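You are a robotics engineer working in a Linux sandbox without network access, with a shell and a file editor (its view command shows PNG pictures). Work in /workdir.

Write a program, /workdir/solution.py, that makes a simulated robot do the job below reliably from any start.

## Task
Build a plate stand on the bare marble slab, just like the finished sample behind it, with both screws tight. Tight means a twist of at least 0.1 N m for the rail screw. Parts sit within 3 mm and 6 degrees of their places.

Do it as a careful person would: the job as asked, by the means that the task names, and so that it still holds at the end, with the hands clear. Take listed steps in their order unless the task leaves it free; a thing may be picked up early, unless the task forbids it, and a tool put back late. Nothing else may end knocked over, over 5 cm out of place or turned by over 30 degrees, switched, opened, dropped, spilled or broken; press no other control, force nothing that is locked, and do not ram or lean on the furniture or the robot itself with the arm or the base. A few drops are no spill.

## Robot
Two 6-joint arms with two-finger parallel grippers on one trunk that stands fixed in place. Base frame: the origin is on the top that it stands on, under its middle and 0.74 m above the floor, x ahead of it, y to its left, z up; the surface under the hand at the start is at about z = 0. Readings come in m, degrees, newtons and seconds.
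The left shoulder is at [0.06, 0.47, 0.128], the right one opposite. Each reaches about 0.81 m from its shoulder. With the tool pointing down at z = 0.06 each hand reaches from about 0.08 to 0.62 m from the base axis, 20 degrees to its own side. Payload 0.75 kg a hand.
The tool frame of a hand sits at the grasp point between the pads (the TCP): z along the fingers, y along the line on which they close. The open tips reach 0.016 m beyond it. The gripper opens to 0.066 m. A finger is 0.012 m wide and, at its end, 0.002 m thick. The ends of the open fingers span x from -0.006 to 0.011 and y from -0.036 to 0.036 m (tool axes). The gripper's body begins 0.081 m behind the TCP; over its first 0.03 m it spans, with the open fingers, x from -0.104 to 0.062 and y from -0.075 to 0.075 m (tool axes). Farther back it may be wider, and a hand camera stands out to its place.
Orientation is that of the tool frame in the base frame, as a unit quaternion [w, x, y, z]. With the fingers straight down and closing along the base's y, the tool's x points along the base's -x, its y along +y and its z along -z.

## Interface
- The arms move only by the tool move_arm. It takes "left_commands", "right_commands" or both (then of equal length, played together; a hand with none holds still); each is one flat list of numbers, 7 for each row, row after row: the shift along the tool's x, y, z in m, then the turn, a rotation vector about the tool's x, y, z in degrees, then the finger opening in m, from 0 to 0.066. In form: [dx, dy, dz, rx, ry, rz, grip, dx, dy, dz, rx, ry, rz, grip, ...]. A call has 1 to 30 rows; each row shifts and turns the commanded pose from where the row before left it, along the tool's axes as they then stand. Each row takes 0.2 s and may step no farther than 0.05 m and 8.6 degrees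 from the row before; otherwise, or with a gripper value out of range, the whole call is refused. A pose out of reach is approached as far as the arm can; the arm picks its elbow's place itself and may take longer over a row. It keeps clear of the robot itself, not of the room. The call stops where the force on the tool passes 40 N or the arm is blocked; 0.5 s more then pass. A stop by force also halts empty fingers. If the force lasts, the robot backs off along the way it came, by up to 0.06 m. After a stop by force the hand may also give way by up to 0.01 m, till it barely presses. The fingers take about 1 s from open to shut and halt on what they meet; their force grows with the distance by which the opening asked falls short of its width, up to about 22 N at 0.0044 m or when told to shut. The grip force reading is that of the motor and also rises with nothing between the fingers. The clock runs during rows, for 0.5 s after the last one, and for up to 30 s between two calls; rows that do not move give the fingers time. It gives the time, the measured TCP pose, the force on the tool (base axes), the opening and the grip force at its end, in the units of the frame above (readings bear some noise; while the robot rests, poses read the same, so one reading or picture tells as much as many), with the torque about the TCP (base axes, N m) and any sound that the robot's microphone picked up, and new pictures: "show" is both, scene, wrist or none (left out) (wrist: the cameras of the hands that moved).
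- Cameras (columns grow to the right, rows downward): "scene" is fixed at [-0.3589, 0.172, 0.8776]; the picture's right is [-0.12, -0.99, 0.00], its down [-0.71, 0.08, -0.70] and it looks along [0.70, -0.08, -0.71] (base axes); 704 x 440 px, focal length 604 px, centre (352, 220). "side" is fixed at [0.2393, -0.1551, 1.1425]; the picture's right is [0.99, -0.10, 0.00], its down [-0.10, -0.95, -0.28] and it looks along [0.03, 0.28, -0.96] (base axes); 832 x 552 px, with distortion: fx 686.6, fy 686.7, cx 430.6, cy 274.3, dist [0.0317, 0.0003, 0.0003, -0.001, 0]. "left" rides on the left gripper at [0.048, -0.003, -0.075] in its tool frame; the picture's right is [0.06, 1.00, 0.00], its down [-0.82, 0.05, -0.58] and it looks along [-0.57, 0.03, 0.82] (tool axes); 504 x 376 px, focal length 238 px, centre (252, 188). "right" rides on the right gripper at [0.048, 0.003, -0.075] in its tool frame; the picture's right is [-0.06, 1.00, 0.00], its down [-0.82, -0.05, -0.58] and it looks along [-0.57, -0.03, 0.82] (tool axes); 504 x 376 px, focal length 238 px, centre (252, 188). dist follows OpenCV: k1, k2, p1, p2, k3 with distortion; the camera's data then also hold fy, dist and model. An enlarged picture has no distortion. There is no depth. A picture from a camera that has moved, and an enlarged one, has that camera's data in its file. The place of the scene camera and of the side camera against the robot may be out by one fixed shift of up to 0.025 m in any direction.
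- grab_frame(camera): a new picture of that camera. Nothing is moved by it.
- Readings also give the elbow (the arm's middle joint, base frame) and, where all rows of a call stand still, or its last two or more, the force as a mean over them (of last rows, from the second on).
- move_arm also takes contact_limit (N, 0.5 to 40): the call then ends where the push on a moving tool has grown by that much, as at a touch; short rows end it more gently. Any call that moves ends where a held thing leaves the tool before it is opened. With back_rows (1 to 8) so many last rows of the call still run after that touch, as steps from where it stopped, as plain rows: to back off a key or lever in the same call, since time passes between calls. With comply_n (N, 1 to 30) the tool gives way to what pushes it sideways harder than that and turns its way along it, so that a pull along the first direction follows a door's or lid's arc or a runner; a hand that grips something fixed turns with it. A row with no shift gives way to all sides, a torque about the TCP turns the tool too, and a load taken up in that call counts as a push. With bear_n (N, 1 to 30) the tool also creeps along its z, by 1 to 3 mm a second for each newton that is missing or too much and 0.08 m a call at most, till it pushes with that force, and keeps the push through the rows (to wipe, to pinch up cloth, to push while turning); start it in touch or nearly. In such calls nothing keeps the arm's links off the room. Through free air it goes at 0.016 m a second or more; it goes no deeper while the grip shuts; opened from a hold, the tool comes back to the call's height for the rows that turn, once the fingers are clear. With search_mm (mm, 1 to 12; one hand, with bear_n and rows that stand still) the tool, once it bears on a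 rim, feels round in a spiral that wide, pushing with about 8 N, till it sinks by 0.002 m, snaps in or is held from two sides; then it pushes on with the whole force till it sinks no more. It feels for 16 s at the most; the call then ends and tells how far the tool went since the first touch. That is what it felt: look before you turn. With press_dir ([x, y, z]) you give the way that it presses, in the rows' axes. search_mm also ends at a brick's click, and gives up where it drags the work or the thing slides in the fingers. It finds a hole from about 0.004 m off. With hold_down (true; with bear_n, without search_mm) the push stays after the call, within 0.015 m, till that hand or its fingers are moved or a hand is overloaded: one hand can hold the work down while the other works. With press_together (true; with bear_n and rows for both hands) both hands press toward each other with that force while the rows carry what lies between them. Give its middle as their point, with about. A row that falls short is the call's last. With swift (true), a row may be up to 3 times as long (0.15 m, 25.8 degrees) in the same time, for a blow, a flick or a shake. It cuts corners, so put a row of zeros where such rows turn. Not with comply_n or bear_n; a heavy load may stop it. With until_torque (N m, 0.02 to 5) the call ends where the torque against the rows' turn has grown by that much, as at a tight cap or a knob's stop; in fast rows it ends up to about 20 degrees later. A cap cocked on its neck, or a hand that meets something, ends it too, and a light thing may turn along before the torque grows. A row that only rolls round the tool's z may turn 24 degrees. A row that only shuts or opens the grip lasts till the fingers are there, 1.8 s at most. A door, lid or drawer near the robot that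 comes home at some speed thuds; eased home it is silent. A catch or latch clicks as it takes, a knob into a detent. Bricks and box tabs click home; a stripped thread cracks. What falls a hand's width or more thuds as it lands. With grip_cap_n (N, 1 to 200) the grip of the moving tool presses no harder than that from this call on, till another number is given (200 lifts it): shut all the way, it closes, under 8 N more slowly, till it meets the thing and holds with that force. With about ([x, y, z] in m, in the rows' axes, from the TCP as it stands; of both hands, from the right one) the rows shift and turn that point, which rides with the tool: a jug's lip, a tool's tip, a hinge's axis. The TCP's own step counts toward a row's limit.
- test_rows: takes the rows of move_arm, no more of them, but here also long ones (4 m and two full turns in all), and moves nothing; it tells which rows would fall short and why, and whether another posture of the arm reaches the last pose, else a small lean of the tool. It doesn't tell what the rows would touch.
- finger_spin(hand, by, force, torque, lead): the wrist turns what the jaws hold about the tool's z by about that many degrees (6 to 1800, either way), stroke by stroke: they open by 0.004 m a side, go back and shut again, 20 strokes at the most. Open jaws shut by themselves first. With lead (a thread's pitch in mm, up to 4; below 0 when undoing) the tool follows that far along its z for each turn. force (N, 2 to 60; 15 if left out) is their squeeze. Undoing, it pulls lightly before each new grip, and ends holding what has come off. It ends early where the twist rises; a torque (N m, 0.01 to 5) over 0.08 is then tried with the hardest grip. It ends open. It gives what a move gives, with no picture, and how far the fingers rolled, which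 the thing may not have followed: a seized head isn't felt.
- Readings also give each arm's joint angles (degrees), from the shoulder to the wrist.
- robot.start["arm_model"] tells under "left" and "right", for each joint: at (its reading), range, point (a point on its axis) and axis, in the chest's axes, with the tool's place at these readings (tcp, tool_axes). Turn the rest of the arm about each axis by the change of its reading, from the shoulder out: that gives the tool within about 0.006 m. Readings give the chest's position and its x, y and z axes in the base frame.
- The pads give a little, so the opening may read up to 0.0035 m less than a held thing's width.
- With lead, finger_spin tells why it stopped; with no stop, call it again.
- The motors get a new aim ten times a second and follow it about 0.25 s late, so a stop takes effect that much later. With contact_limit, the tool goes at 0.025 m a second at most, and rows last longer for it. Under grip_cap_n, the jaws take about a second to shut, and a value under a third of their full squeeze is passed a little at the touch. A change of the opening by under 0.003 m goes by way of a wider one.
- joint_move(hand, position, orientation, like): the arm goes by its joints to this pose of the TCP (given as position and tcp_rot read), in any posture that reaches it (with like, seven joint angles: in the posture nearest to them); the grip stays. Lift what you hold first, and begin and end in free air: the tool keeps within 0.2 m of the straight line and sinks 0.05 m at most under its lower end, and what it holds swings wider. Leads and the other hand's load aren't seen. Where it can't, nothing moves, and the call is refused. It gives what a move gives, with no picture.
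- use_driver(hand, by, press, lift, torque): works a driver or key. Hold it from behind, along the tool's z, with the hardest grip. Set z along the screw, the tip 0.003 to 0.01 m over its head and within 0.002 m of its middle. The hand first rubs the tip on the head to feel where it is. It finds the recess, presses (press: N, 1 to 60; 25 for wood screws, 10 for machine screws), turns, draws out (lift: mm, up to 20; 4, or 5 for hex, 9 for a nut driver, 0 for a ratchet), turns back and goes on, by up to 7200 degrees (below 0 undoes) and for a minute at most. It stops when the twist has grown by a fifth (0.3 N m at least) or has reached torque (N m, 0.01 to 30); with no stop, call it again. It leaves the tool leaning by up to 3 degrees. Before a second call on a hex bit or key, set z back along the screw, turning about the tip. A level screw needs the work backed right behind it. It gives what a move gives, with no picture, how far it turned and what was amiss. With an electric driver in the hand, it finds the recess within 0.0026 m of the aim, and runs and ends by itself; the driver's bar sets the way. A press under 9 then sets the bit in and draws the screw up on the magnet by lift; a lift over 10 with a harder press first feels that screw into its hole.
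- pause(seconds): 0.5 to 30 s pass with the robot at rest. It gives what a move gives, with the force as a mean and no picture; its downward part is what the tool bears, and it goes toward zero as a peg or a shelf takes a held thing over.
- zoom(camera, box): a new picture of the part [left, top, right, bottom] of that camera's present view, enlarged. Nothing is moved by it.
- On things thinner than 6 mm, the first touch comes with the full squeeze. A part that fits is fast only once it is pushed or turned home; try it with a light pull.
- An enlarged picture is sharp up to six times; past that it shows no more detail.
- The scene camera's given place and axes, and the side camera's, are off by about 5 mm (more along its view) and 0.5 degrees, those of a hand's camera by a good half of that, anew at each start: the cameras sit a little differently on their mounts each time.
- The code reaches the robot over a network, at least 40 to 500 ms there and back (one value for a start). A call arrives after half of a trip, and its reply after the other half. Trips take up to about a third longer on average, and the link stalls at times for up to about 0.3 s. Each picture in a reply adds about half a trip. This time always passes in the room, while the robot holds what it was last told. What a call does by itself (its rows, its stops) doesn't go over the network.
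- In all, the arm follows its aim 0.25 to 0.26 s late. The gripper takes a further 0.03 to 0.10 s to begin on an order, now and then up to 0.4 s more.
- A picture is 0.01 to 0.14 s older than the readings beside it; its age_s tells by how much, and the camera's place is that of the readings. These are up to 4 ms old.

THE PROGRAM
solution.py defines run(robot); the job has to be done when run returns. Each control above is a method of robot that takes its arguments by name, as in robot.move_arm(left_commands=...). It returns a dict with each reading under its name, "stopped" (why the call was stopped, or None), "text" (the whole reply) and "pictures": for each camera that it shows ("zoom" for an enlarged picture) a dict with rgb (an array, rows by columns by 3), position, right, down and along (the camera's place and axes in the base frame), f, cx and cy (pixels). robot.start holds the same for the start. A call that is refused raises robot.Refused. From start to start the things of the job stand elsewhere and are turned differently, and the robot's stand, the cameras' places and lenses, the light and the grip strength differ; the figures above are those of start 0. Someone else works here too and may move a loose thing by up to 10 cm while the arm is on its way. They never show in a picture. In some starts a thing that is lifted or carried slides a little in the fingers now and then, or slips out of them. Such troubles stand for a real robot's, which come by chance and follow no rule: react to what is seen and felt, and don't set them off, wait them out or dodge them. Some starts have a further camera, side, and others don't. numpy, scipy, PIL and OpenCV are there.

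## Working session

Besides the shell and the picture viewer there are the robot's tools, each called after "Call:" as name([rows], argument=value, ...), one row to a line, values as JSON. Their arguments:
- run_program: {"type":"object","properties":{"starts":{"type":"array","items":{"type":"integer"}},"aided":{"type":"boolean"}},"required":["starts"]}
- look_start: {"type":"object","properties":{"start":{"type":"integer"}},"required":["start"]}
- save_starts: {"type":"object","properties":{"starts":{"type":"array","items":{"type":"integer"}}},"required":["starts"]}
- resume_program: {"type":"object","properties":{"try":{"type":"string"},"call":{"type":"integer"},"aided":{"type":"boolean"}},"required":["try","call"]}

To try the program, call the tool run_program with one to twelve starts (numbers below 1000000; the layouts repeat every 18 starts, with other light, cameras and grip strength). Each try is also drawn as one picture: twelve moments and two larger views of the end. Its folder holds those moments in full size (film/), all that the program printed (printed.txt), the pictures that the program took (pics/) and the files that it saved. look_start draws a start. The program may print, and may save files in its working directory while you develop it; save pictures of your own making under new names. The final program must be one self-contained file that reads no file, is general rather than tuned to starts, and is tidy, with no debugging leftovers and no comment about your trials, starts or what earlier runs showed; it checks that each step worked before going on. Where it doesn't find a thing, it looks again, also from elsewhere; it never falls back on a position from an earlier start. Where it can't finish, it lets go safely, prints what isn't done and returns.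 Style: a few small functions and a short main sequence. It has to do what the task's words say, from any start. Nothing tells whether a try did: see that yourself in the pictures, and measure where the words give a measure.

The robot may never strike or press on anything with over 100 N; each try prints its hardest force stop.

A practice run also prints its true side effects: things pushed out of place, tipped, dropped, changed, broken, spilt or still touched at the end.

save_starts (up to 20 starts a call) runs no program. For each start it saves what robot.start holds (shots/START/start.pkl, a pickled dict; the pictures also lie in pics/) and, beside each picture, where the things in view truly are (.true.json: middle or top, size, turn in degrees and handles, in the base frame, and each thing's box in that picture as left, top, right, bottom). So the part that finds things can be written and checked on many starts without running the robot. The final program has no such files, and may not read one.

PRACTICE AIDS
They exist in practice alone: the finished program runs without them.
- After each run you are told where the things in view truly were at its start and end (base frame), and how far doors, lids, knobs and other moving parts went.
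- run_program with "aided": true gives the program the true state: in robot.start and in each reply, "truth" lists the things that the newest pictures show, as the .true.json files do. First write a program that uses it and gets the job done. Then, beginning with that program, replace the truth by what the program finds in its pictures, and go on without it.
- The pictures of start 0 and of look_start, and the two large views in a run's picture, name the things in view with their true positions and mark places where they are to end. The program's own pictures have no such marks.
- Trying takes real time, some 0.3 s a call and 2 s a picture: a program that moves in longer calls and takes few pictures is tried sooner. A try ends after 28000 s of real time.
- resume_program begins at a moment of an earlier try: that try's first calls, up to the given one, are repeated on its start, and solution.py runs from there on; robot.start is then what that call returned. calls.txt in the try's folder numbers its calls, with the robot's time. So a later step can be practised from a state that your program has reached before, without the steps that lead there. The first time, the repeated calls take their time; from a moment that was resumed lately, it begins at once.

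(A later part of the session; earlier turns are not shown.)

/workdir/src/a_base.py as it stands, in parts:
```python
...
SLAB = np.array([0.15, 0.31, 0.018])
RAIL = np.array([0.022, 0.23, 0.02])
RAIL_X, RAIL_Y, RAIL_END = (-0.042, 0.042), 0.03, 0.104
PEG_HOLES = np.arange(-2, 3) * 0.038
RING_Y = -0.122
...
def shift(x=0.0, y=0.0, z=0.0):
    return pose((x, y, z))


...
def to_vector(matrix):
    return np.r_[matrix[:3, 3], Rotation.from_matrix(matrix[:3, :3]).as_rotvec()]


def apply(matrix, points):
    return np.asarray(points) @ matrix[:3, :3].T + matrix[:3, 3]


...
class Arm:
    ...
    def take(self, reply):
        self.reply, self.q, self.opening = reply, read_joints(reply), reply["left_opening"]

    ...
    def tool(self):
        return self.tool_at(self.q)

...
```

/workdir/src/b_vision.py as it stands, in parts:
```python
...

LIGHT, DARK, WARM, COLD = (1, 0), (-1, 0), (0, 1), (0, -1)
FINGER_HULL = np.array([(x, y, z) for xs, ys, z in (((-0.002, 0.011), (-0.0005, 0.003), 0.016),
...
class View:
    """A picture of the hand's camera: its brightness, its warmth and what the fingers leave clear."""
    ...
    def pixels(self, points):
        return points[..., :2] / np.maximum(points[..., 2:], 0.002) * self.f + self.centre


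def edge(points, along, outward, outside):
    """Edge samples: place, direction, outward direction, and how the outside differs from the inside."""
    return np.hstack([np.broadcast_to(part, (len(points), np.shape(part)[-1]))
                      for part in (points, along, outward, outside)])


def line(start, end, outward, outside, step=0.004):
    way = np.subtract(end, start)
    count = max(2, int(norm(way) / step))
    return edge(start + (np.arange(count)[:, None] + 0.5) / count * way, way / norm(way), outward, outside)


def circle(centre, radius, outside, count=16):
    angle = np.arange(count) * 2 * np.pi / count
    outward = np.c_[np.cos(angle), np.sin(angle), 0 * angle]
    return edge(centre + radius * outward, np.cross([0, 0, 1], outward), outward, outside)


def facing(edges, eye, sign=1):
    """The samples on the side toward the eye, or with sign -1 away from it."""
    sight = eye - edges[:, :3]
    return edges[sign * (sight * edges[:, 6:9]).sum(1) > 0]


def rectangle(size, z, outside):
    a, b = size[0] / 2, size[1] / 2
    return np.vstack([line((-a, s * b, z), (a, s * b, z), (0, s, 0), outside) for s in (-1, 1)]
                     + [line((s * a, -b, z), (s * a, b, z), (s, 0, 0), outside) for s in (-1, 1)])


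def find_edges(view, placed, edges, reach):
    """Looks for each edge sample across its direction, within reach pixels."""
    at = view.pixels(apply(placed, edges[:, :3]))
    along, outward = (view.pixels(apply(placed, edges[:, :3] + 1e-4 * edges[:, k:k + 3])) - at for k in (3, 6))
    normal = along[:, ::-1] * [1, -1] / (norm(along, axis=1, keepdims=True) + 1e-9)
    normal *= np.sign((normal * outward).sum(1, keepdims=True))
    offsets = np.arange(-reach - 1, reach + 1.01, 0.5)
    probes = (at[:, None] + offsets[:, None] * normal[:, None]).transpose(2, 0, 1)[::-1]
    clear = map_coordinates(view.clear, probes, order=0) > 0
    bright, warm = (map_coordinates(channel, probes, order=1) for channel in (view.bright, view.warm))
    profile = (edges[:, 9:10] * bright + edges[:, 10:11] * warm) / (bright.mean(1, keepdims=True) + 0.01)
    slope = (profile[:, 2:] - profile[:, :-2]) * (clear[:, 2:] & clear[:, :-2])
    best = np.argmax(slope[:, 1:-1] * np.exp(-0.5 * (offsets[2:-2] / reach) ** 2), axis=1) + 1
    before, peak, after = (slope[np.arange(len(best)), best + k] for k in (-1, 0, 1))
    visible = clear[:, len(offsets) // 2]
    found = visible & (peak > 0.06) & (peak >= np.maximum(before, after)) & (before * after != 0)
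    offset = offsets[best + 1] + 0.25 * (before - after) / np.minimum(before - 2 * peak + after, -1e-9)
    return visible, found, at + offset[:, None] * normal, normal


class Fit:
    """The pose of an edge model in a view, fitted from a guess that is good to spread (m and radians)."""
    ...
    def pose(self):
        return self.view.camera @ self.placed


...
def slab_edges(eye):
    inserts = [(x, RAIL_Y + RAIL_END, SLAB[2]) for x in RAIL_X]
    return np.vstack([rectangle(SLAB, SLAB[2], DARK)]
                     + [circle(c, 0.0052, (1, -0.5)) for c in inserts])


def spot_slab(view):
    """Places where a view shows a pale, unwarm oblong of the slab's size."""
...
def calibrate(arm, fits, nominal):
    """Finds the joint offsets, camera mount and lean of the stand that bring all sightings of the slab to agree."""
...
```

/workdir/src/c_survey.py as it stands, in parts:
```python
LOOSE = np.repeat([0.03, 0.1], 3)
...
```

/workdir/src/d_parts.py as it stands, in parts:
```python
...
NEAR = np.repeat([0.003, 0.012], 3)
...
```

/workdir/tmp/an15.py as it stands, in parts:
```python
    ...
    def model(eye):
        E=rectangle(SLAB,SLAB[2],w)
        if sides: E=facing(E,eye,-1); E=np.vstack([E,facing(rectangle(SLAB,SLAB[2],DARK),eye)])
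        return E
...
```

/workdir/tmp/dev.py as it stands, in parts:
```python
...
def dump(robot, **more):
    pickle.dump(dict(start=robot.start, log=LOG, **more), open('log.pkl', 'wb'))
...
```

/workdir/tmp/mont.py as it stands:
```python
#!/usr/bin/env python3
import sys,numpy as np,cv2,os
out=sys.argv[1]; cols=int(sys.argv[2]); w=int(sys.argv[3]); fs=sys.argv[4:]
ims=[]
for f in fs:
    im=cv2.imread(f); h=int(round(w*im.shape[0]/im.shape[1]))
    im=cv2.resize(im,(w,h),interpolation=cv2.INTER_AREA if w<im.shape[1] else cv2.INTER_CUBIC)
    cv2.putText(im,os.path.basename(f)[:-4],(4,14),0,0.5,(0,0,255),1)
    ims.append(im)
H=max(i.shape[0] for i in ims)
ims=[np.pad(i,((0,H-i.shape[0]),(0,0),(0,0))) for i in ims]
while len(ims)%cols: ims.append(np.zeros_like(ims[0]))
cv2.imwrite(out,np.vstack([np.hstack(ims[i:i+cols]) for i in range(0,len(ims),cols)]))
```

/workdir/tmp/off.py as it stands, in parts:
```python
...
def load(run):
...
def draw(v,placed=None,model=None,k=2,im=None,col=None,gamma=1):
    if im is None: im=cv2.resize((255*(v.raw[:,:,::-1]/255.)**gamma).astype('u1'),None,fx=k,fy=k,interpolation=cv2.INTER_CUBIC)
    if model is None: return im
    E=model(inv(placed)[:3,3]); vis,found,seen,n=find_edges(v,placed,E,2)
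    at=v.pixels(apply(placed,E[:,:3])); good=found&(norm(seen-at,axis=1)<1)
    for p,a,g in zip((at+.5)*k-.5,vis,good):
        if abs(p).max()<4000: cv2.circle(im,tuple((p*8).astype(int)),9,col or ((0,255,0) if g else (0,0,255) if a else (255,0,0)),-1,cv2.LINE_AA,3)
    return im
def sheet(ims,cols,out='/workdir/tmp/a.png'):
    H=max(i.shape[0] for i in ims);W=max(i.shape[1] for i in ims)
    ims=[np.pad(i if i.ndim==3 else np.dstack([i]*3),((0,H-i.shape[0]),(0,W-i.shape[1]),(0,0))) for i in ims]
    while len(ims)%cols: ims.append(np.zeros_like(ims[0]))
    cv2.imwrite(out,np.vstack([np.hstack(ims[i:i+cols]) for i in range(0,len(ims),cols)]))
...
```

View /workdir/tmp/a.png

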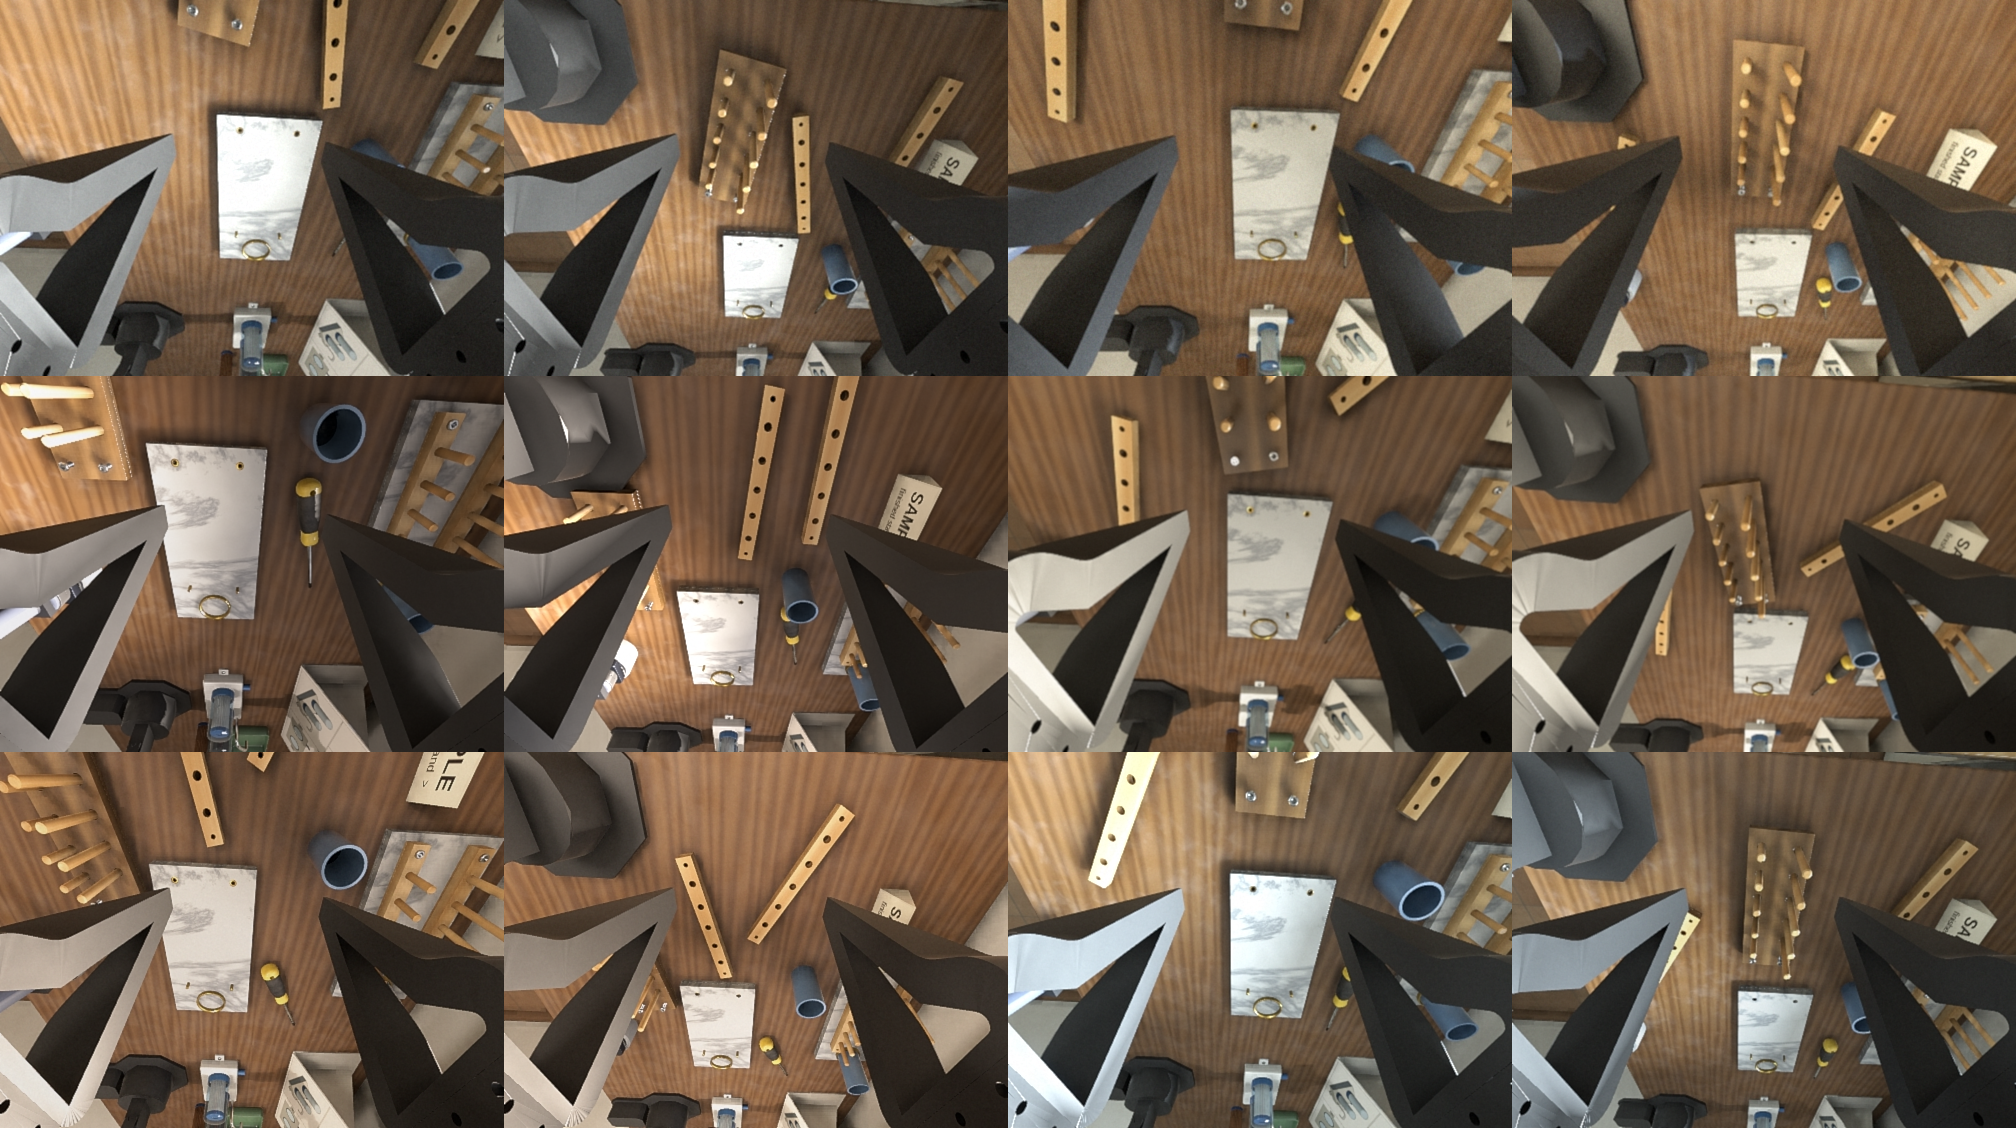

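```bash
cd /workdir && ls shots shots/13 shots/13/pics; python3 - <<'E'
import pickle,json,glob,numpy as np
for s in range(18):
    fs=glob.glob(f'/workdir/shots/{s}/**/*.true.json',recursive=True)
    T={}
    for f in fs:
        j=json.load(open(f)); j=j if isinstance(j,list) else j.get('things',j.get('truth'))
        for t in j: T[(t['name'],tuple(t['centre']))]=t
    T=list(T.values())
    g=lambda n:[t for t in T if t['name']==n]
    P=np.array([t['centre'][:2] for t in g('long peg')+g('short peg')])
    print(s,'rails',[(t['centre'][:2],t['yaw']) for t in g('beech rail')],'beaker',[t['centre'][:2] for t in g('cutlery beaker')],'pegs',len(P),P.mean(0).round(3),g('long peg')[0]['yaw'],'min d sh %.3f'%np.hypot(*(P-[.06,.47]).T).min(),'screws',[t['centre'][:2] for t in g('rail screw')])
E
```

```text
shots:
0
1
10
11
12
13
14
15
16
17
2
3
4
5
6
7
8
9

shots/13:
pics
start.pkl

shots/13/pics:
000_left.json
000_left.png
000_left.true.json
000_right.json
000_right.png
000_right.true.json
000_scene.json
000_scene.png
000_scene.true.json
000_side.json
000_side.png
000_side.true.json
0 rails [([0.41, 0.314], 90.0), ([0.556, 0.374], -83.0)] beaker [[0.487, 0.129]] pegs 10 [0.239 0.339] 104.0 min d sh 0.153 screws [[0.243, 0.225], [0.289, 0.236]]
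1 rails [([0.41, 0.288], -79.0), ([0.561, 0.346], -100.0)] beaker [[0.512, 0.102]] pegs 10 [0.3   0.376] 79.0 min d sh 0.229 screws [[0.254, 0.271], [0.301, 0.262]]
2 rails [([0.082, 0.241], -112.0), ([0.464, 0.287], -106.0)] beaker [[0.491, 0.096]] pegs 10 [0.32  0.381] 87.0 min d sh 0.240 screws [[0.29, 0.27], [0.338, 0.268]]
3 rails [([0.369, 0.336], -80.0), ([0.501, 0.375], -70.0)] beaker [[0.537, 0.137]] pegs 10 [0.218 0.34 ] 68.0 min d sh 0.171 screws [[0.154, 0.245], [0.199, 0.227]]
4 rails [([0.39, 0.305], -90.0), ([0.515, 0.365], 116.0)] beaker [[0.491, 0.203]] pegs 10 [0.308 0.379] 91.0 min d sh 0.224 screws [[0.287, 0.266], [0.335, 0.268]]
5 rails [([0.361, 0.354], -94.0), ([0.505, 0.309], -71.0)] beaker [[0.491, 0.115]] pegs 10 [0.204 0.321] 91.0 min d sh 0.142 screws [[0.181, 0.209], [0.229, 0.209]]
6 rails [([0.236, 0.393], 64.0), ([0.539, 0.296], -85.0)] beaker [[0.483, 0.119]] pegs 10 [0.406 0.315] 65.0 min d sh 0.355 screws [[0.337, 0.224], [0.38, 0.203]]
7 rails [([0.524, 0.302], 107.0), ([0.404, 0.311], -83.0)] beaker [[0.545, 0.123]] pegs 10 [0.287 0.353] 88.0 min d sh 0.211 screws [[0.259, 0.243], [0.307, 0.241]]
8 rails [([0.374, 0.387], 94.0), ([0.543, 0.38], -71.0)] beaker [[0.43, 0.216]] pegs 10 [0.249 0.326] 57.0 min d sh 0.214 screws [[0.168, 0.245], [0.209, 0.219]]
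9 rails [([0.312, 0.397], -97.0), ([0.402, 0.431], -92.0)] beaker [[0.389, 0.232]] pegs 10 [0.099 0.289] 91.0 min d sh 0.110 screws [[0.077, 0.177], [0.125, 0.177]]
10 rails [([0.163, 0.13], -60.0), ([0.531, 0.31], -92.0)] beaker [[0.414, 0.271]] pegs 10 [0.295 0.328] 90.0 min d sh 0.222 screws [[0.271, 0.216], [0.319, 0.216]]
11 rails [([0.357, 0.329], -110.0), ([0.476, 0.318], -70.0)] beaker [[0.518, 0.149]] pegs 10 [0.195 0.343] 84.0 min d sh 0.130 screws [[0.159, 0.234], [0.207, 0.229]]
12 rails [([0.483, 0.345], 42.0), ([0.129, 0.123], 79.0)] beaker [[0.531, 0.118]] pegs 10 [0.288 0.318] 101.0 min d sh 0.209 screws [[0.286, 0.203], [0.333, 0.212]]
13 rails [([0.241, 0.297], 104.0), ([0.369, 0.375], 62.0)] beaker [[0.419, 0.185]] pegs 10 [0.096 0.21 ] 100.0 min d sh 0.191 screws [[0.092, 0.095], [0.139, 0.103]]
14 rails [([0.35, 0.306], -90.0), ([0.462, 0.376], 75.0)] beaker [[0.483, 0.117]] pegs 10 [0.253 0.345] 100.0 min d sh 0.167 screws [[0.248, 0.23], [0.295, 0.238]]
15 rails [([0.144, 0.225], 58.0), ([0.536, 0.348], 68.0)] beaker [[0.509, 0.159]] pegs 10 [0.328 0.362] 88.0 min d sh 0.248 screws [[0.301, 0.251], [0.349, 0.249]]
16 rails [([0.434, 0.301], -83.0), ([0.498, 0.327], -95.0)] beaker [[0.161, 0.162]] pegs 10 [0.309 0.309] 87.0 min d sh 0.245 screws [[0.279, 0.199], [0.327, 0.196]]
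17 rails [([0.226, 0.381], -100.0), ([0.498, 0.278], -56.0)] beaker [[0.491, 0.129]] pegs 10 [0.326 0.376] 91.0 min d sh 0.242 screws [[0.304, 0.264], [0.352, 0.265]]
```

```bash
cd /workdir && python3 tmp/mont.py tmp/a.png 3 660 shots/{9,12,13}/pics/*scene.png $(ls shots/{9,12,13,15,2,16}/pics/*side.png 2>/dev/null | head -3)
```

```text
(no output)
```

View /workdir/tmp/a.png

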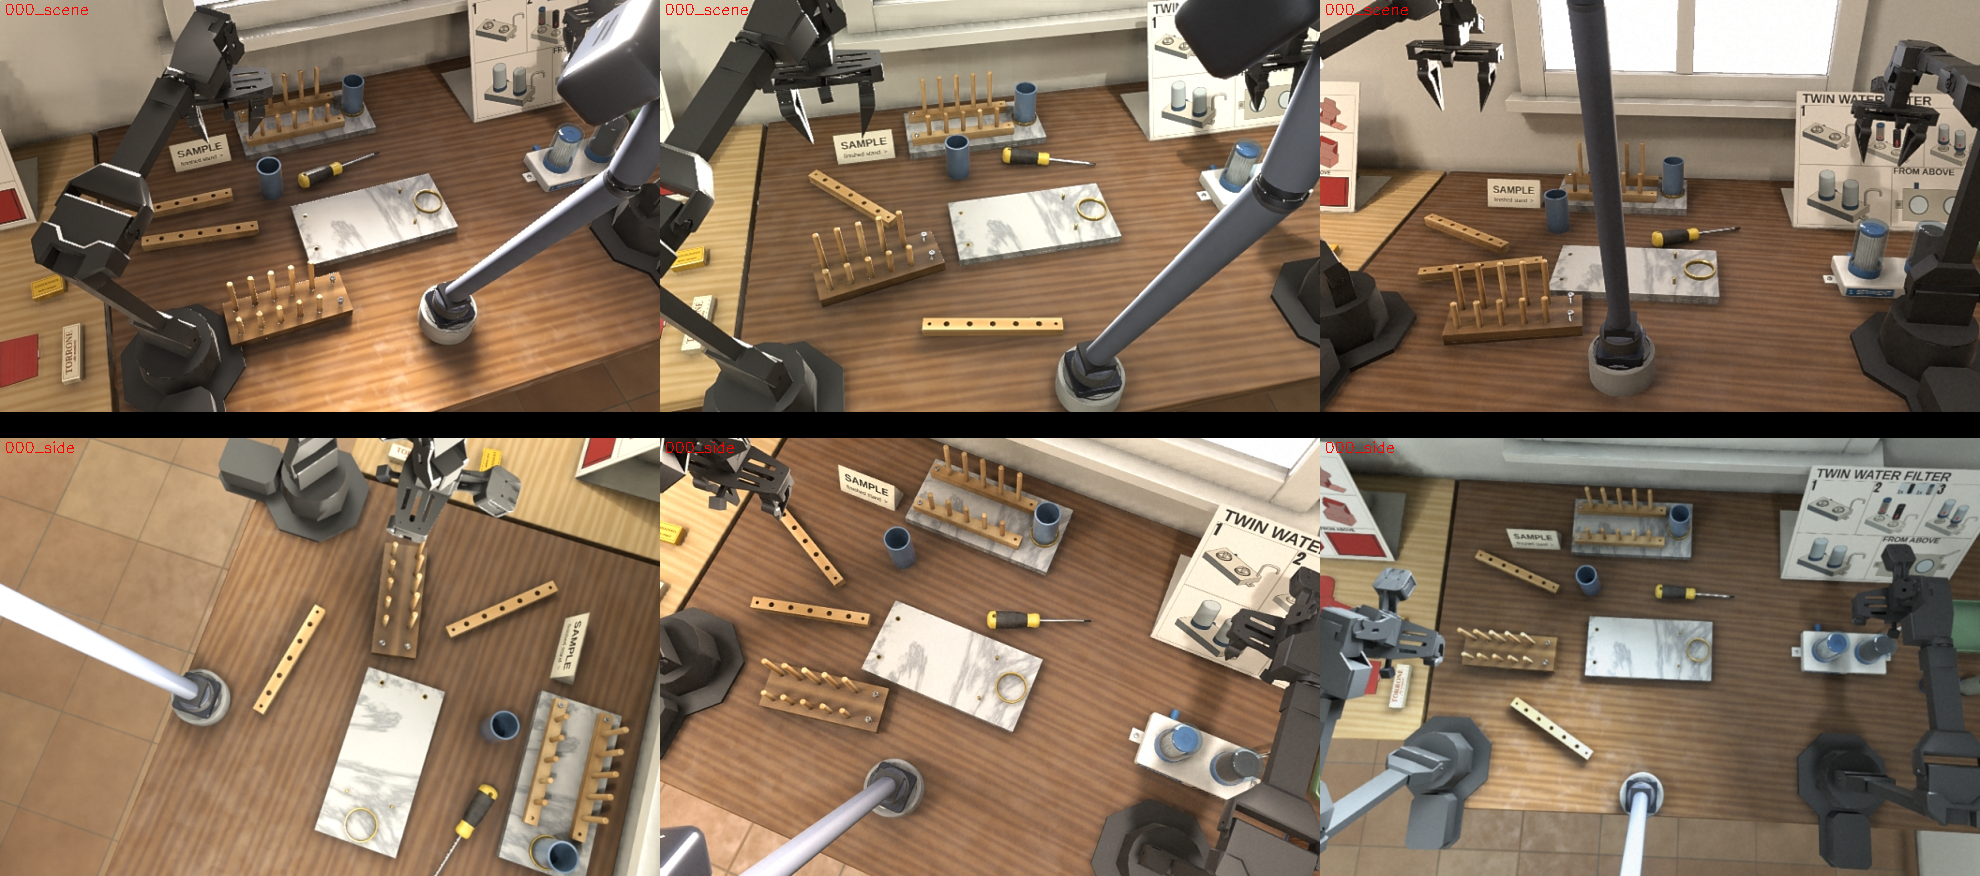

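```bash
cd /workdir && python3 - <<'E'
import re
s=open('src/b_vision.py').read()
s=s.replace("LIGHT, DARK, WARM, COLD = (1, 0), (-1, 0), (0, 1), (0, -1)","LIGHT, DARK, WARM, COLD, OTHER = (1, 0), (-1, 0), (0, 1), (0, -1), (0, 0)")
s=s.replace("""    profile = (edges[:, 9:10] * bright + edges[:, 10:11] * warm) / (bright.mean(1, keepdims=True) + 0.01)
    slope = (profile[:, 2:] - profile[:, :-2]) * (clear[:, 2:] & clear[:, :-2])
""","""    brighter, warmer = ((c[:, 2:] - c[:, :-2]) / (bright.mean(1, keepdims=True) + 0.01) for c in (bright, warm))
    slope = np.where(edges[:, 9:].any(1, keepdims=True), edges[:, 9:10] * brighter + edges[:, 10:] * warmer,
                     np.hypot(brighter, warmer)) * (clear[:, 2:] & clear[:, :-2])
""")
s=s.replace('''def find_edges(''','''def cylinder(eye, radius, low, high, outside, bevel=0.0, step=0.003):
    """The outline of an upright cylinder, as the eye sees it."""
    angle = np.arctan2(eye[1], eye[0]) + np.array([-1, 1]) * np.arccos(min(radius / norm(eye[:2]), 1))
    sides = [line(radius * n + (0, 0, low + bevel), radius * n + (0, 0, high - bevel), n, outside, step)
             for n in np.c_[np.cos(angle), np.sin(angle), [0, 0]]]
    count = max(24, int(6 * radius / step))
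    ends = [facing(circle((0, 0, z), radius - bevel / 4, outside, count), eye, sign * np.sign(eye[2] - z))
            for z, sign in ((low + 0.4 * bevel, 1), (high - 0.4 * bevel, -1))]
    return np.vstack(sides + ends)


def moved(model, place):
    """An edge model that stands at a place in another frame."""
    def edges(eye):
        samples = model(apply(inv(place), eye))
        return edge(apply(place, samples[:, :3]), samples[:, 3:6] @ place[:3, :3].T,
                    samples[:, 6:9] @ place[:3, :3].T, samples[:, 9:])
    return edges


def joined(models):
    return lambda eye: np.vstack([model(eye) for model in models])


def find_edges(''')
open('src/b_vision.py','w').write(s)
E
cat > tmp/recal.py <<'E'
exec(open('/workdir/tmp/off.py').read())
out={}
for s in (0,1,2,9,12,13,15,16):
    d,arm,views=load(f'007_start{s}'); arm.offsets=np.zeros(6); arm.mount=arm.nominal; arm.stand=np.eye(4)
    old=pickle.load(open('/workdir/tmp/cal7.pkl','rb'))
    fs=[Fit(views[0],slab_edges,g,LOOSE,(16,16,10,6,4,2,2)) for g in spot_slab(views[0])]
    fits=[min([f for f in fs if f.share>.6 and f.count>100],key=lambda f:f.pose[0,3])]
    slab,m=calibrate(arm,fits,arm.nominal)
    for v in views[1:9]:
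        f=Fit(v,slab_edges,slab,LOOSE,(16,10,6,4,2,2))
        if f.share>.6: fits.append(f); slab,m=calibrate(arm,fits,arm.nominal)
    print(s,len(fits),m,slab[:3,3]); out[s]=(arm.offsets,arm.mount,arm.stand,slab)
pickle.dump(out,open('/workdir/tmp/cal8.pkl','wb'))
E
python3 tmp/recal.py
cat >> tmp/off.py <<'E'
def load7(s):
    d,arm,views=load(f'007_start{s}'); arm.offsets,arm.mount,arm.stand,slab=pickle.load(open('/workdir/tmp/cal8.pkl','rb'))[s]
    return d,arm,views,slab
def vec(M): e=to_vector(M); return np.r_[e[:3]*1000,np.degrees(e[3:])].round(2)
E
python3 - <<'E'
exec(open('/workdir/tmp/off.py').read())
# ring geometry: fit outer and inner top edges with free height over many views
for s in (0,1,2,9,12,13):
    d,arm,views,slab=load7(s); R=[]
    V=views[:9]+views[13:]
    x=np.array([0,-.121,.026,.029,.026])
    for it in range(4):
        rows=[]
        for v in V:
            f=Fit(v,slab_edges,slab,NEAR); eye=inv(f.placed)[:3,3]-[x[0],x[1],0]
            for kind,E in ((0,facing(circle((0,0,x[2]),x[3],COLD,48),eye,-1)),(1,facing(circle((0,0,x[2]),x[4],WARM,48),eye,1)),(2,facing(circle((0,0,SLAB[2]),x[3],COLD,48),eye,1)),(3,facing(circle((0,0,SLAB[2]),x[4],WARM,48),eye,-1))):
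                E=E[abs((E[:,6:8]@eye[:2])/norm(eye[:2]))>.3]
                P=f.placed@shift(x[0],x[1]); vis,fo,seen,n=find_edges(v,P,E,2)
                rows.append((v,f.placed,kind,E[fo,6:9],seen[fo],n[fo]))
        def err(x):
            return np.concatenate([((v.pixels(apply(P,o*x[3+k%2]+[x[0],x[1],x[2] if k<2 else SLAB[2]]))-seen)*n).sum(1) for v,P,k,o,seen,n in rows])
        x=least_squares(err,x,loss='cauchy',f_scale=.4,x_scale=.001).x
    print(s,x*1000,len(err(x)),np.median(abs(err(x))))
E
```

```text
0 9 0.4509932622388464 [ 0.34 -0.01  0.  ]
1 9 0.583760497618636 [0.34 0.   0.  ]
2 9 0.8154981511649917 [0.36 0.01 0.  ]
9 9 0.6850695221420273 [0.26 0.06 0.  ]
12 9 0.5728200529718683 [ 0.34 -0.    0.  ]
13 9 0.4833095113736967 [0.25 0.   0.  ]
15 9 0.5959798814558452 [ 0.35 -0.    0.  ]
16 9 0.4441300304438463 [ 0.34 -0.01  0.  ]
0 [  -0.2  -118.58   27.12   29.19   24.97] 878 0.318922330297011
1 [   0.27 -120.     26.83   29.3    25.37] 823 0.22738779106592455
2 [   0.07 -119.16   27.35   28.96   25.13] 495 0.23846614176435138
9 [   0.52 -118.97   27.32   28.82   24.93] 619 0.3216770338849455
12 [  -0.08 -123.35   27.04   26.07   28.47] 761 0.35970115611572906
13 [   0.15 -123.68   26.56   25.71   28.61] 856 0.3761187289753101
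```

```bash
cd /workdir && python3 - <<'E'
exec(open('/workdir/tmp/off.py').read())
ims=[]
def ring(eye):
    c=np.array([0,-.12,0]); e=eye-c
    return np.vstack([circle(c+(0,0,.026),.029,COLD,24),circle(c+(0,0,.026),.0258,WARM,24),facing(circle(c+(0,0,.018),.029,COLD,24),eye,1),facing(circle(c+(0,0,.018),.0258,WARM,24),eye,-1)])
for s in (0,12):
    d,arm,views,slab=load7(s)
    V=[v for v in views[:9]+views[13:]]
    P=[(v,Fit(v,slab_edges,slab,NEAR).placed) for v in V]
    P=[(v,p,v.pixels(apply(p,(0,-.12,.022)))) for v,p in P]
    P=[x for x in P if 40<x[2][0]<460 and 40<x[2][1]<335 and x[0].clear[int(x[2][1]),int(x[2][0])]]
    P.sort(key=lambda x:apply(x[1],(0,-.12,0))[2])
    for v,p,c in P[:4]:
        im=draw(v,p,ring,k=6); x,y=(c*6).astype(int); ims.append(im[y-200:y+200,x-220:x+220])
sheet(ims,4)
E
```

```text
(no output)
```

View /workdir/tmp/a.png

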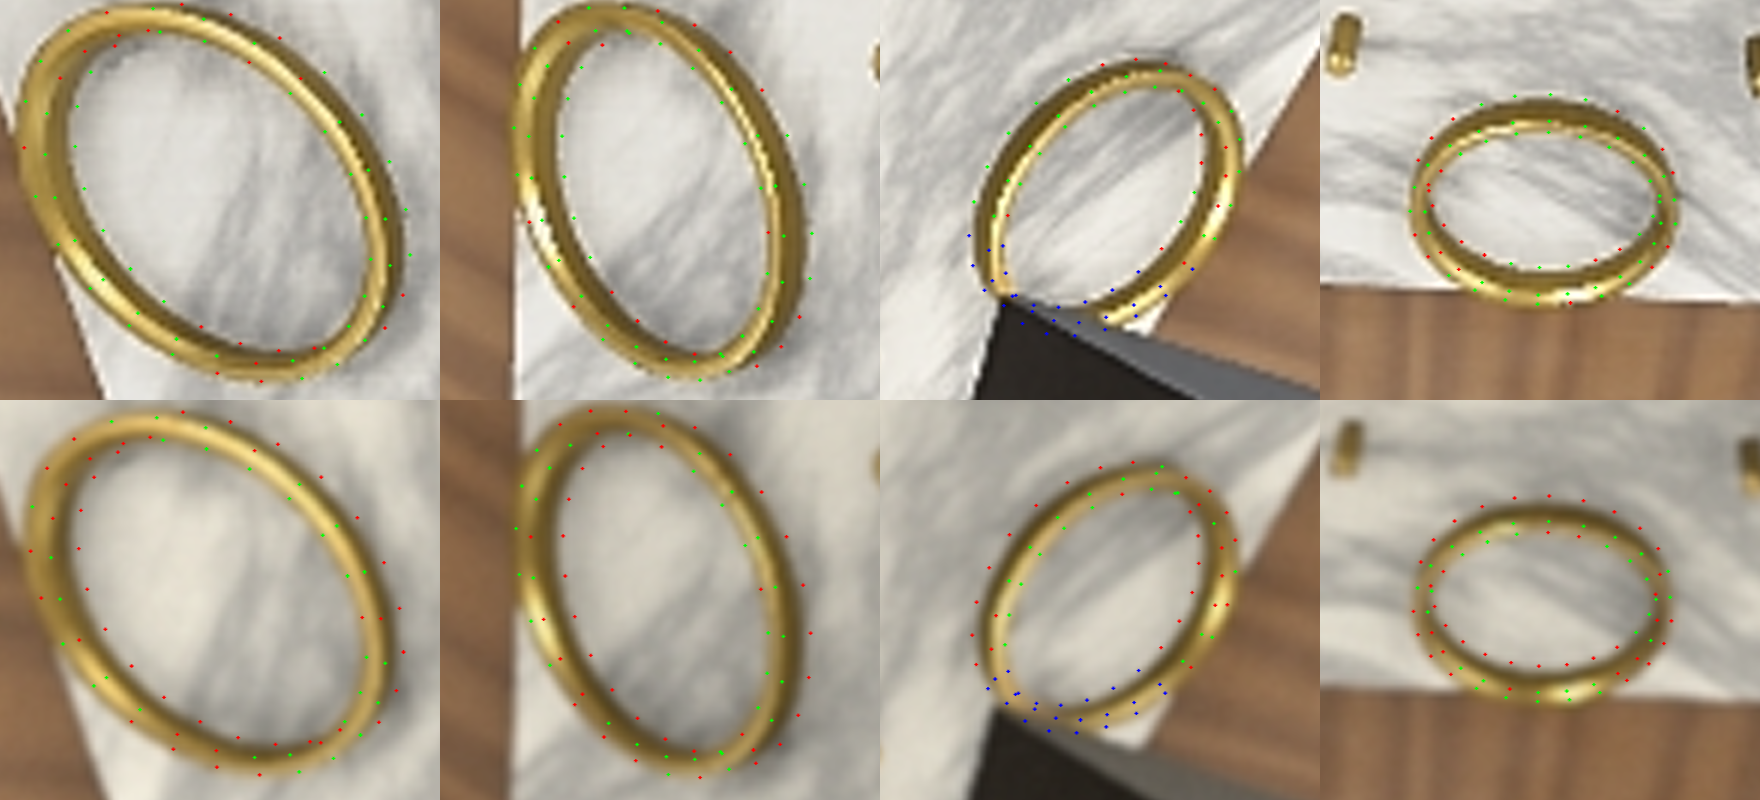

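```bash
cd /workdir && python3 - <<'E'
exec(open('/workdir/tmp/off.py').read())
def ring(eye):
    return np.vstack([facing(circle((0,0,.0255),.029,(.5,-1),32),eye,-1),facing(circle((0,0,.0255),.0265,(.5,-1),32)*np.r_[[1]*6,[-1]*3,1,1],eye,1),facing(circle((0,0,.018),.029,(.5,-1),32),eye,1),facing(circle((0,0,.018),.026,(.5,-1),32)*np.r_[[1]*6,[-1]*3,1,1],eye,-1)])
def pin(eye): return cylinder(eye,.003,.018,.032,(.5,-1),.001)
def ins(eye): return circle((0,0,.018),.0052,(1,-.5))
S=np.array([.004,.004,1e-5,1e-5,1e-5,1e-5])
for s in (0,1,2,9,12,13,15,16):
    d,arm,views,slab=load7(s); out=[]
    F=[Fit(v,slab_edges,slab,NEAR) for v in views[:9]+views[13:]]
    for m,p in ((ring,(0,-.121)),(pin,(-.042,-.074)),(pin,(.042,-.074)),(ins,(-.042,.134)),(ins,(.042,.134))):
        G=[(f,Fit(f.view,m,f.pose@shift(*p),S,(4,3,2,2))) for f in F]
        P=np.array([(inv(f.pose)@g.pose)[:2,3] for f,g in G if g.count>8 and g.share>.6])*1000
        out.append(np.median(P,0).round(1))
    print(s,*out)
E
```

```text
0 nan [-42.  -73.7] [ 41.9 -73.8] [-41.8 134. ] [ 42.1 133.9]
1 nan [-42.2 -73.7] [ 41.8 -73.8] [-42.1 134. ] [ 41.9 134. ]
2 nan [-42.  -73.8] [ 42.1 -73.9] [-42.  133.9] [ 42.2 134. ]
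9 nan [-42.  -73.7] [ 41.9 -73.6] [-42.2 133.9] [ 41.9 134.1]
12 nan [-42.1 -73.7] [ 41.9 -74. ] [-42.1 133.7] [ 42.1 134.1]
13 nan [-42.  -73.8] [ 41.9 -73.8] [-42.  133.9] [ 42.1 134. ]
15 nan [-42.2 -73.8] [ 41.9 -73.9] [-42.2 134. ] [ 41.9 134.1]
16 nan [-42.  -73.9] [ 41.9 -73.7] [-42.1 134. ] [ 42.1 134. ]
numpy/_core/fromnumeric.py:3860: RuntimeWarning: Mean of empty slice.
  return _methods._mean(a, axis=axis, dtype=dtype,
numpy/_core/_methods.py:144: RuntimeWarning: invalid value encountered in scalar divide
  ret = ret.dtype.type(ret / rcount)
```

```bash
cd /workdir && python3 - <<'E' 2>&1 | grep -v Warn
exec(open('/workdir/tmp/off.py').read())
def mk(ro,ri,zt):
  def ring(eye):
    return np.vstack([facing(circle((0,0,zt),ro,(.5,-1),32),eye,-1),facing(circle((0,0,zt),ri,(-.5,1),32),eye,1),facing(circle((0,0,.018),ro,(.5,-1),32),eye,1),facing(circle((0,0,.018),ri,(-.5,1),32),eye,-1)])
  return ring
S=np.array([.004,.004,1e-5,1e-5,1e-5,1e-5])
for s in (0,1,2,9,12,13,15,16):
    d,arm,views,slab=load7(s); out=[]
    F=[Fit(v,slab_edges,slab,NEAR) for v in views[:9]+views[13:]]
    for ro,ri,zt in ((.029,.026,.025),(.0285,.026,.0245),(.029,.0265,.0245),(.028,.0255,.0245)):
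        G=[(f,Fit(f.view,mk(ro,ri,zt),f.pose@shift(0,-.121),S,(4,3,2,2))) for f in F]
        G=[(f,g) for f,g in G if g.count>25]
        P=np.array([(inv(f.pose)@g.pose)[:2,3] for f,g in G])*1000
        out+=[np.median(P,0).round(1),P.std(0).round(1),sum(g.count for f,g in G)]
    print(s,*out)
E
```

```text
0 [   0.  -121.3] [0.2 0.2] 754 [   0.1 -121.5] [0.2 0.3] 685 [  -0.1 -121.6] [0.4 0.3] 643 [   0.1 -121.5] [0.2 0.3] 628
1 [  -0.  -121.3] [0.3 0.1] 645 [   0.5 -121.3] [0.5 0.3] 555 [   0.2 -121.5] [0.4 0.4] 494 [   0.4 -121.3] [0.5 0.2] 511
2 [   0.2 -121.5] [0.2 0.3] 650 [   0.3 -121.5] [0.4 0.4] 550 [   0.1 -121.8] [0.6 0.4] 515 [   0.2 -121.7] [0.2 0.4] 526
9 [   0.2 -121.2] [0.2 0.2] 677 [   0.6 -121.2] [0.4 0.3] 567 [   0.3 -121.6] [0.4 0.4] 523 [   0.6 -121.1] [0.5 0.2] 576
12 [   0.  -121.5] [0.2 0.3] 706 [  -0.2 -121.7] [0.4 0.3] 564 [   0.1 -122. ] [0.4 0.4] 557 [  -0.1 -121.7] [0.3 0.4] 484
13 [   0.  -121.4] [0.2 0.3] 725 [   0.1 -121.5] [0.2 0.4] 629 [   0.1 -121.8] [0.3 0.4] 609 [   0.2 -121.4] [0.3 0.3] 604
15 [  -0.1 -121.5] [0.2 0.3] 678 [   0.1 -121.5] [0.6 0.3] 593 [  -0.1 -121.6] [0.4 0.4] 572 [   0.3 -121.4] [0.3 0.3] 532
16 [   0.  -121.4] [0.2 0.2] 758 [  -0.  -121.4] [0.2 0.3] 661 [   0.1 -121.8] [0.3 0.3] 603 [   0.1 -121.3] [0.2 0.3] 586
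```

```bash
cd /workdir && sed -i 's/^RING_Y = .*/RING_Y = -0.1213/' src/a_base.py && python3 - <<'E'
s=open('/workdir/src/b_vision.py').read()
s=s.replace('''    return np.vstack([rectangle(SLAB, SLAB[2], DARK)]
                     + [circle(c, 0.0052, (1, -0.5)) for c in inserts])
''','''    brass = (0.5, -1)
    ring = [facing(circle((0, RING_Y, z), radius, np.multiply(brass, way), 32), eye, way * side)
            for radius, way in ((0.029, 1), (0.026, -1)) for z, side in ((SLAB[2], 1), (0.025, -1))]
    return np.vstack([rectangle(SLAB, SLAB[2], DARK), *ring, *(circle(c, 0.0052, (1, -0.5)) for c in inserts)])
''')
open('/workdir/src/b_vision.py','w').write(s)
E
cat > src/d_parts.py <<'E'
# ---------------------------------------------------------------- the parts

NEAR = np.repeat([0.003, 0.012], 3)


def rail_edges(eye):
    holes = [circle((0, y, RAIL[2]), 0.00515, WARM) for y in PEG_HOLES]
    ends = [circle((0, y, RAIL[2]), 0.0033, WARM, 12) for y in (-RAIL_END, RAIL_END)]
    return np.vstack([rectangle(RAIL, RAIL[2], COLD), *holes, *ends])


def peg_edges(length):
    return lambda eye: cylinder(eye, 0.005, 0, length, OTHER, 0.002)


def screw_edges(eye):
    return np.vstack([cylinder(eye, 0.003, 0, 0.024, WARM, 0.0006, 0.0015), cylinder(eye, 0.0055, 0.028, 0.032, WARM, 0.0008, 0.001)])


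def beaker_edges(eye):
    return np.vstack([cylinder(eye, 0.025, 0, 0.085, (0.5, 1)), circle((0, 0, 0.085), 0.022, LIGHT, 32)])
E
python3 - <<'E'
exec(open('/workdir/tmp/off.py').read())
d,arm,views=load('019_start0'); slab=np.array(d['slab']); W=slab@shift(-.35)
arm.offsets,arm.mount,arm.stand=(np.array(d[k]) for k in('offsets','mount','stand'))
L={'long peg':.105,'short peg':.065}
SL=np.array([.003,.0003,.003,.005,.05,.005])
ims=[]
for i,(n,k,r) in enumerate(d['log']):
    if 'left_position' in r: arm.take(r)
    for cam in ('left','zoom'):
        if cam not in r.get('pictures',{}) or not .005<arm.opening<.05 or arm.reply['left_gripper_force']<10: continue
        v=View(arm,r['pictures'][cam]); v.raw=r['pictures'][cam]['rgb']
        T=r.get('truth') or T
        t=min([t for t in T if t['name'] in L or 'beaker' in t['name']],key=lambda t:norm(apply(W,t['centre'])-arm.tool[:3,3]))
        h=t['size'][2]; model=beaker_edges if 'beaker' in t['name'] else peg_edges(h)
        guess=W@shift(*t['centre'])@shift(z=-h/2); rel=inv(arm.tool)@guess; rel[1,3]=0
        z=2 if cam=='zoom' else 1
        f=Fit(v,moved(model,rel),arm.tool,SL,tuple(z*np.array((8,5,3)))+(2,2)); P=f.pose@rel
        J=np.c_[np.eye(3),-np.cross(np.eye(3),rel[:3,3])*-1]; C=arm.tool[:3,:3]@J@f.doubt@J.T@arm.tool[:3,:3].T
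        print(i+1,cam,t['name'],f.count,round(f.share,2),'centre err',(apply(P,(0,0,h/2))-apply(W,t['centre']))*1000,'tilt %.1f'%np.degrees(np.arccos(P[2,2])),t['tilt'],'foot',apply(inv(slab),P[:3,3])*1000,'sd',np.sqrt(np.diag(C))*1000,'glare %.2f'%f.glare)
        if len(ims)<12: ims.append(draw(v,f.placed,moved(model,rel),k=2)[:560,300:720])
sheet(ims,6)
E
```

```text
11 left cutlery beaker 48 0.5 centre err [ 1.27 -0.93 -0.08] tilt 0.1 1 foot [137.34 127.12  89.42] sd [0.3  0.34 0.13] glare -0.03
13 left cutlery beaker 72 0.76 centre err [ 0.68 -0.65 -0.01] tilt 0.4 0 foot [-22.08 -83.85  77.49] sd [0.25 0.34 0.12] glare 0.02
27 left cutlery beaker 54 0.57 centre err [ 0.56 -0.84 -0.05] tilt 1.8 2 foot [  -0.06 -120.67   18.47] sd [0.23 0.4  0.12] glare -0.02
41 left long peg 44 0.7 centre err [ 0.18 -0.09  0.68] tilt 0.2 1 foot [  0.32 -46.23  68.18] sd [0.97 1.76 0.61] glare 0.00
42 zoom long peg 49 0.86 centre err [ 0.24 -0.2   0.71] tilt 0.2 1 foot [  0.37 -46.29  68.21] sd [1.07 1.96 1.2 ] glare 0.00
49 left long peg 37 0.59 centre err [ 0.61  0.17 -0.02] tilt 1.0 1 foot [ 42.22 -46.03  22.49] sd [1.72 3.39 0.86] glare 0.00
63 left long peg 56 0.89 centre err [-0.08  0.41  0.86] tilt 0.4 0 foot [-0.25 -8.29 67.36] sd [0.85 1.66 0.58] glare 0.00
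64 zoom long peg 50 0.86 centre err [-0.17  0.68  0.27] tilt 0.3 0 foot [-0.14 -8.58 66.77] sd [0.91 1.67 1.17] glare 0.00
71 left long peg 40 0.63 centre err [-0.23 -0.12  1.05] tilt 0.5 1 foot [42.54 -7.74 23.55] sd [1.72 3.47 0.99] glare 0.00
85 left long peg 50 0.79 centre err [ 0.44 -0.06 -0.14] tilt 0.4 0 foot [-1.65 31.31 66.36] sd [0.89 1.73 0.67] glare 0.00
86 zoom long peg 45 0.76 centre err [ 0.49 -0.09 -0.23] tilt 0.4 0 foot [-1.57 31.29 66.28] sd [0.85 1.62 1.11] glare 0.00
99 left long peg 48 0.75 centre err [-0.01  1.21 -0.87] tilt 1.1 2 foot [41.51 33.13 36.64] sd [0.82 1.53 0.59] glare 0.00
113 left short peg 46 0.9 centre err [-0.22  0.81  0.93] tilt 1.6 2 foot [-50.53 -27.34  88.45] sd [0.84 1.62 0.74] glare 0.00
114 zoom short peg 44 0.85 centre err [-0.05  0.39  0.46] tilt 1.8 2 foot [-50.4  -27.62  87.98] sd [0.5  0.92 0.42] glare 0.00
127 left short peg 46 0.9 centre err [0.12 0.46 0.66] tilt 1.4 1 foot [-40.16 -46.79  48.17] sd [0.84 1.65 0.74] glare 0.00
141 left short peg 32 0.71 centre err [ 0.22  0.18 -0.51] tilt 1.2 2 foot [-51.03  11.84  78.  ] sd [1.03 1.88 0.9 ] glare 0.00
142 zoom short peg 30 0.61 centre err [ 0.12  0.38 -0.4 ] tilt 1.2 2 foot [-51.16  11.97  78.11] sd [0.84 1.38 0.68] glare 0.00
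155 left short peg 40 0.89 centre err [ 0.34 -0.38 -0.42] tilt 3.0 3 foot [-40.96  -7.9   35.12] sd [0.84 1.89 1.  ] glare 0.00
169 left short peg 36 0.97 centre err [ 0.03 -0.38  0.1 ] tilt 0.1 1 foot [-50.97  50.68  71.6 ] sd [1.13 2.17 0.72] glare 0.00
170 zoom short peg 26 0.84 centre err [-0.04 -0.18  0.36] tilt 0.1 1 foot [-51.    50.75  71.86] sd [1.49 2.75 1.11] glare 0.00
183 left short peg 31 0.84 centre err [-0.76  1.45  0.11] tilt 2.6 5 foot [-41.43  31.78  37.64] sd [1.41 2.94 0.74] glare 0.00
```

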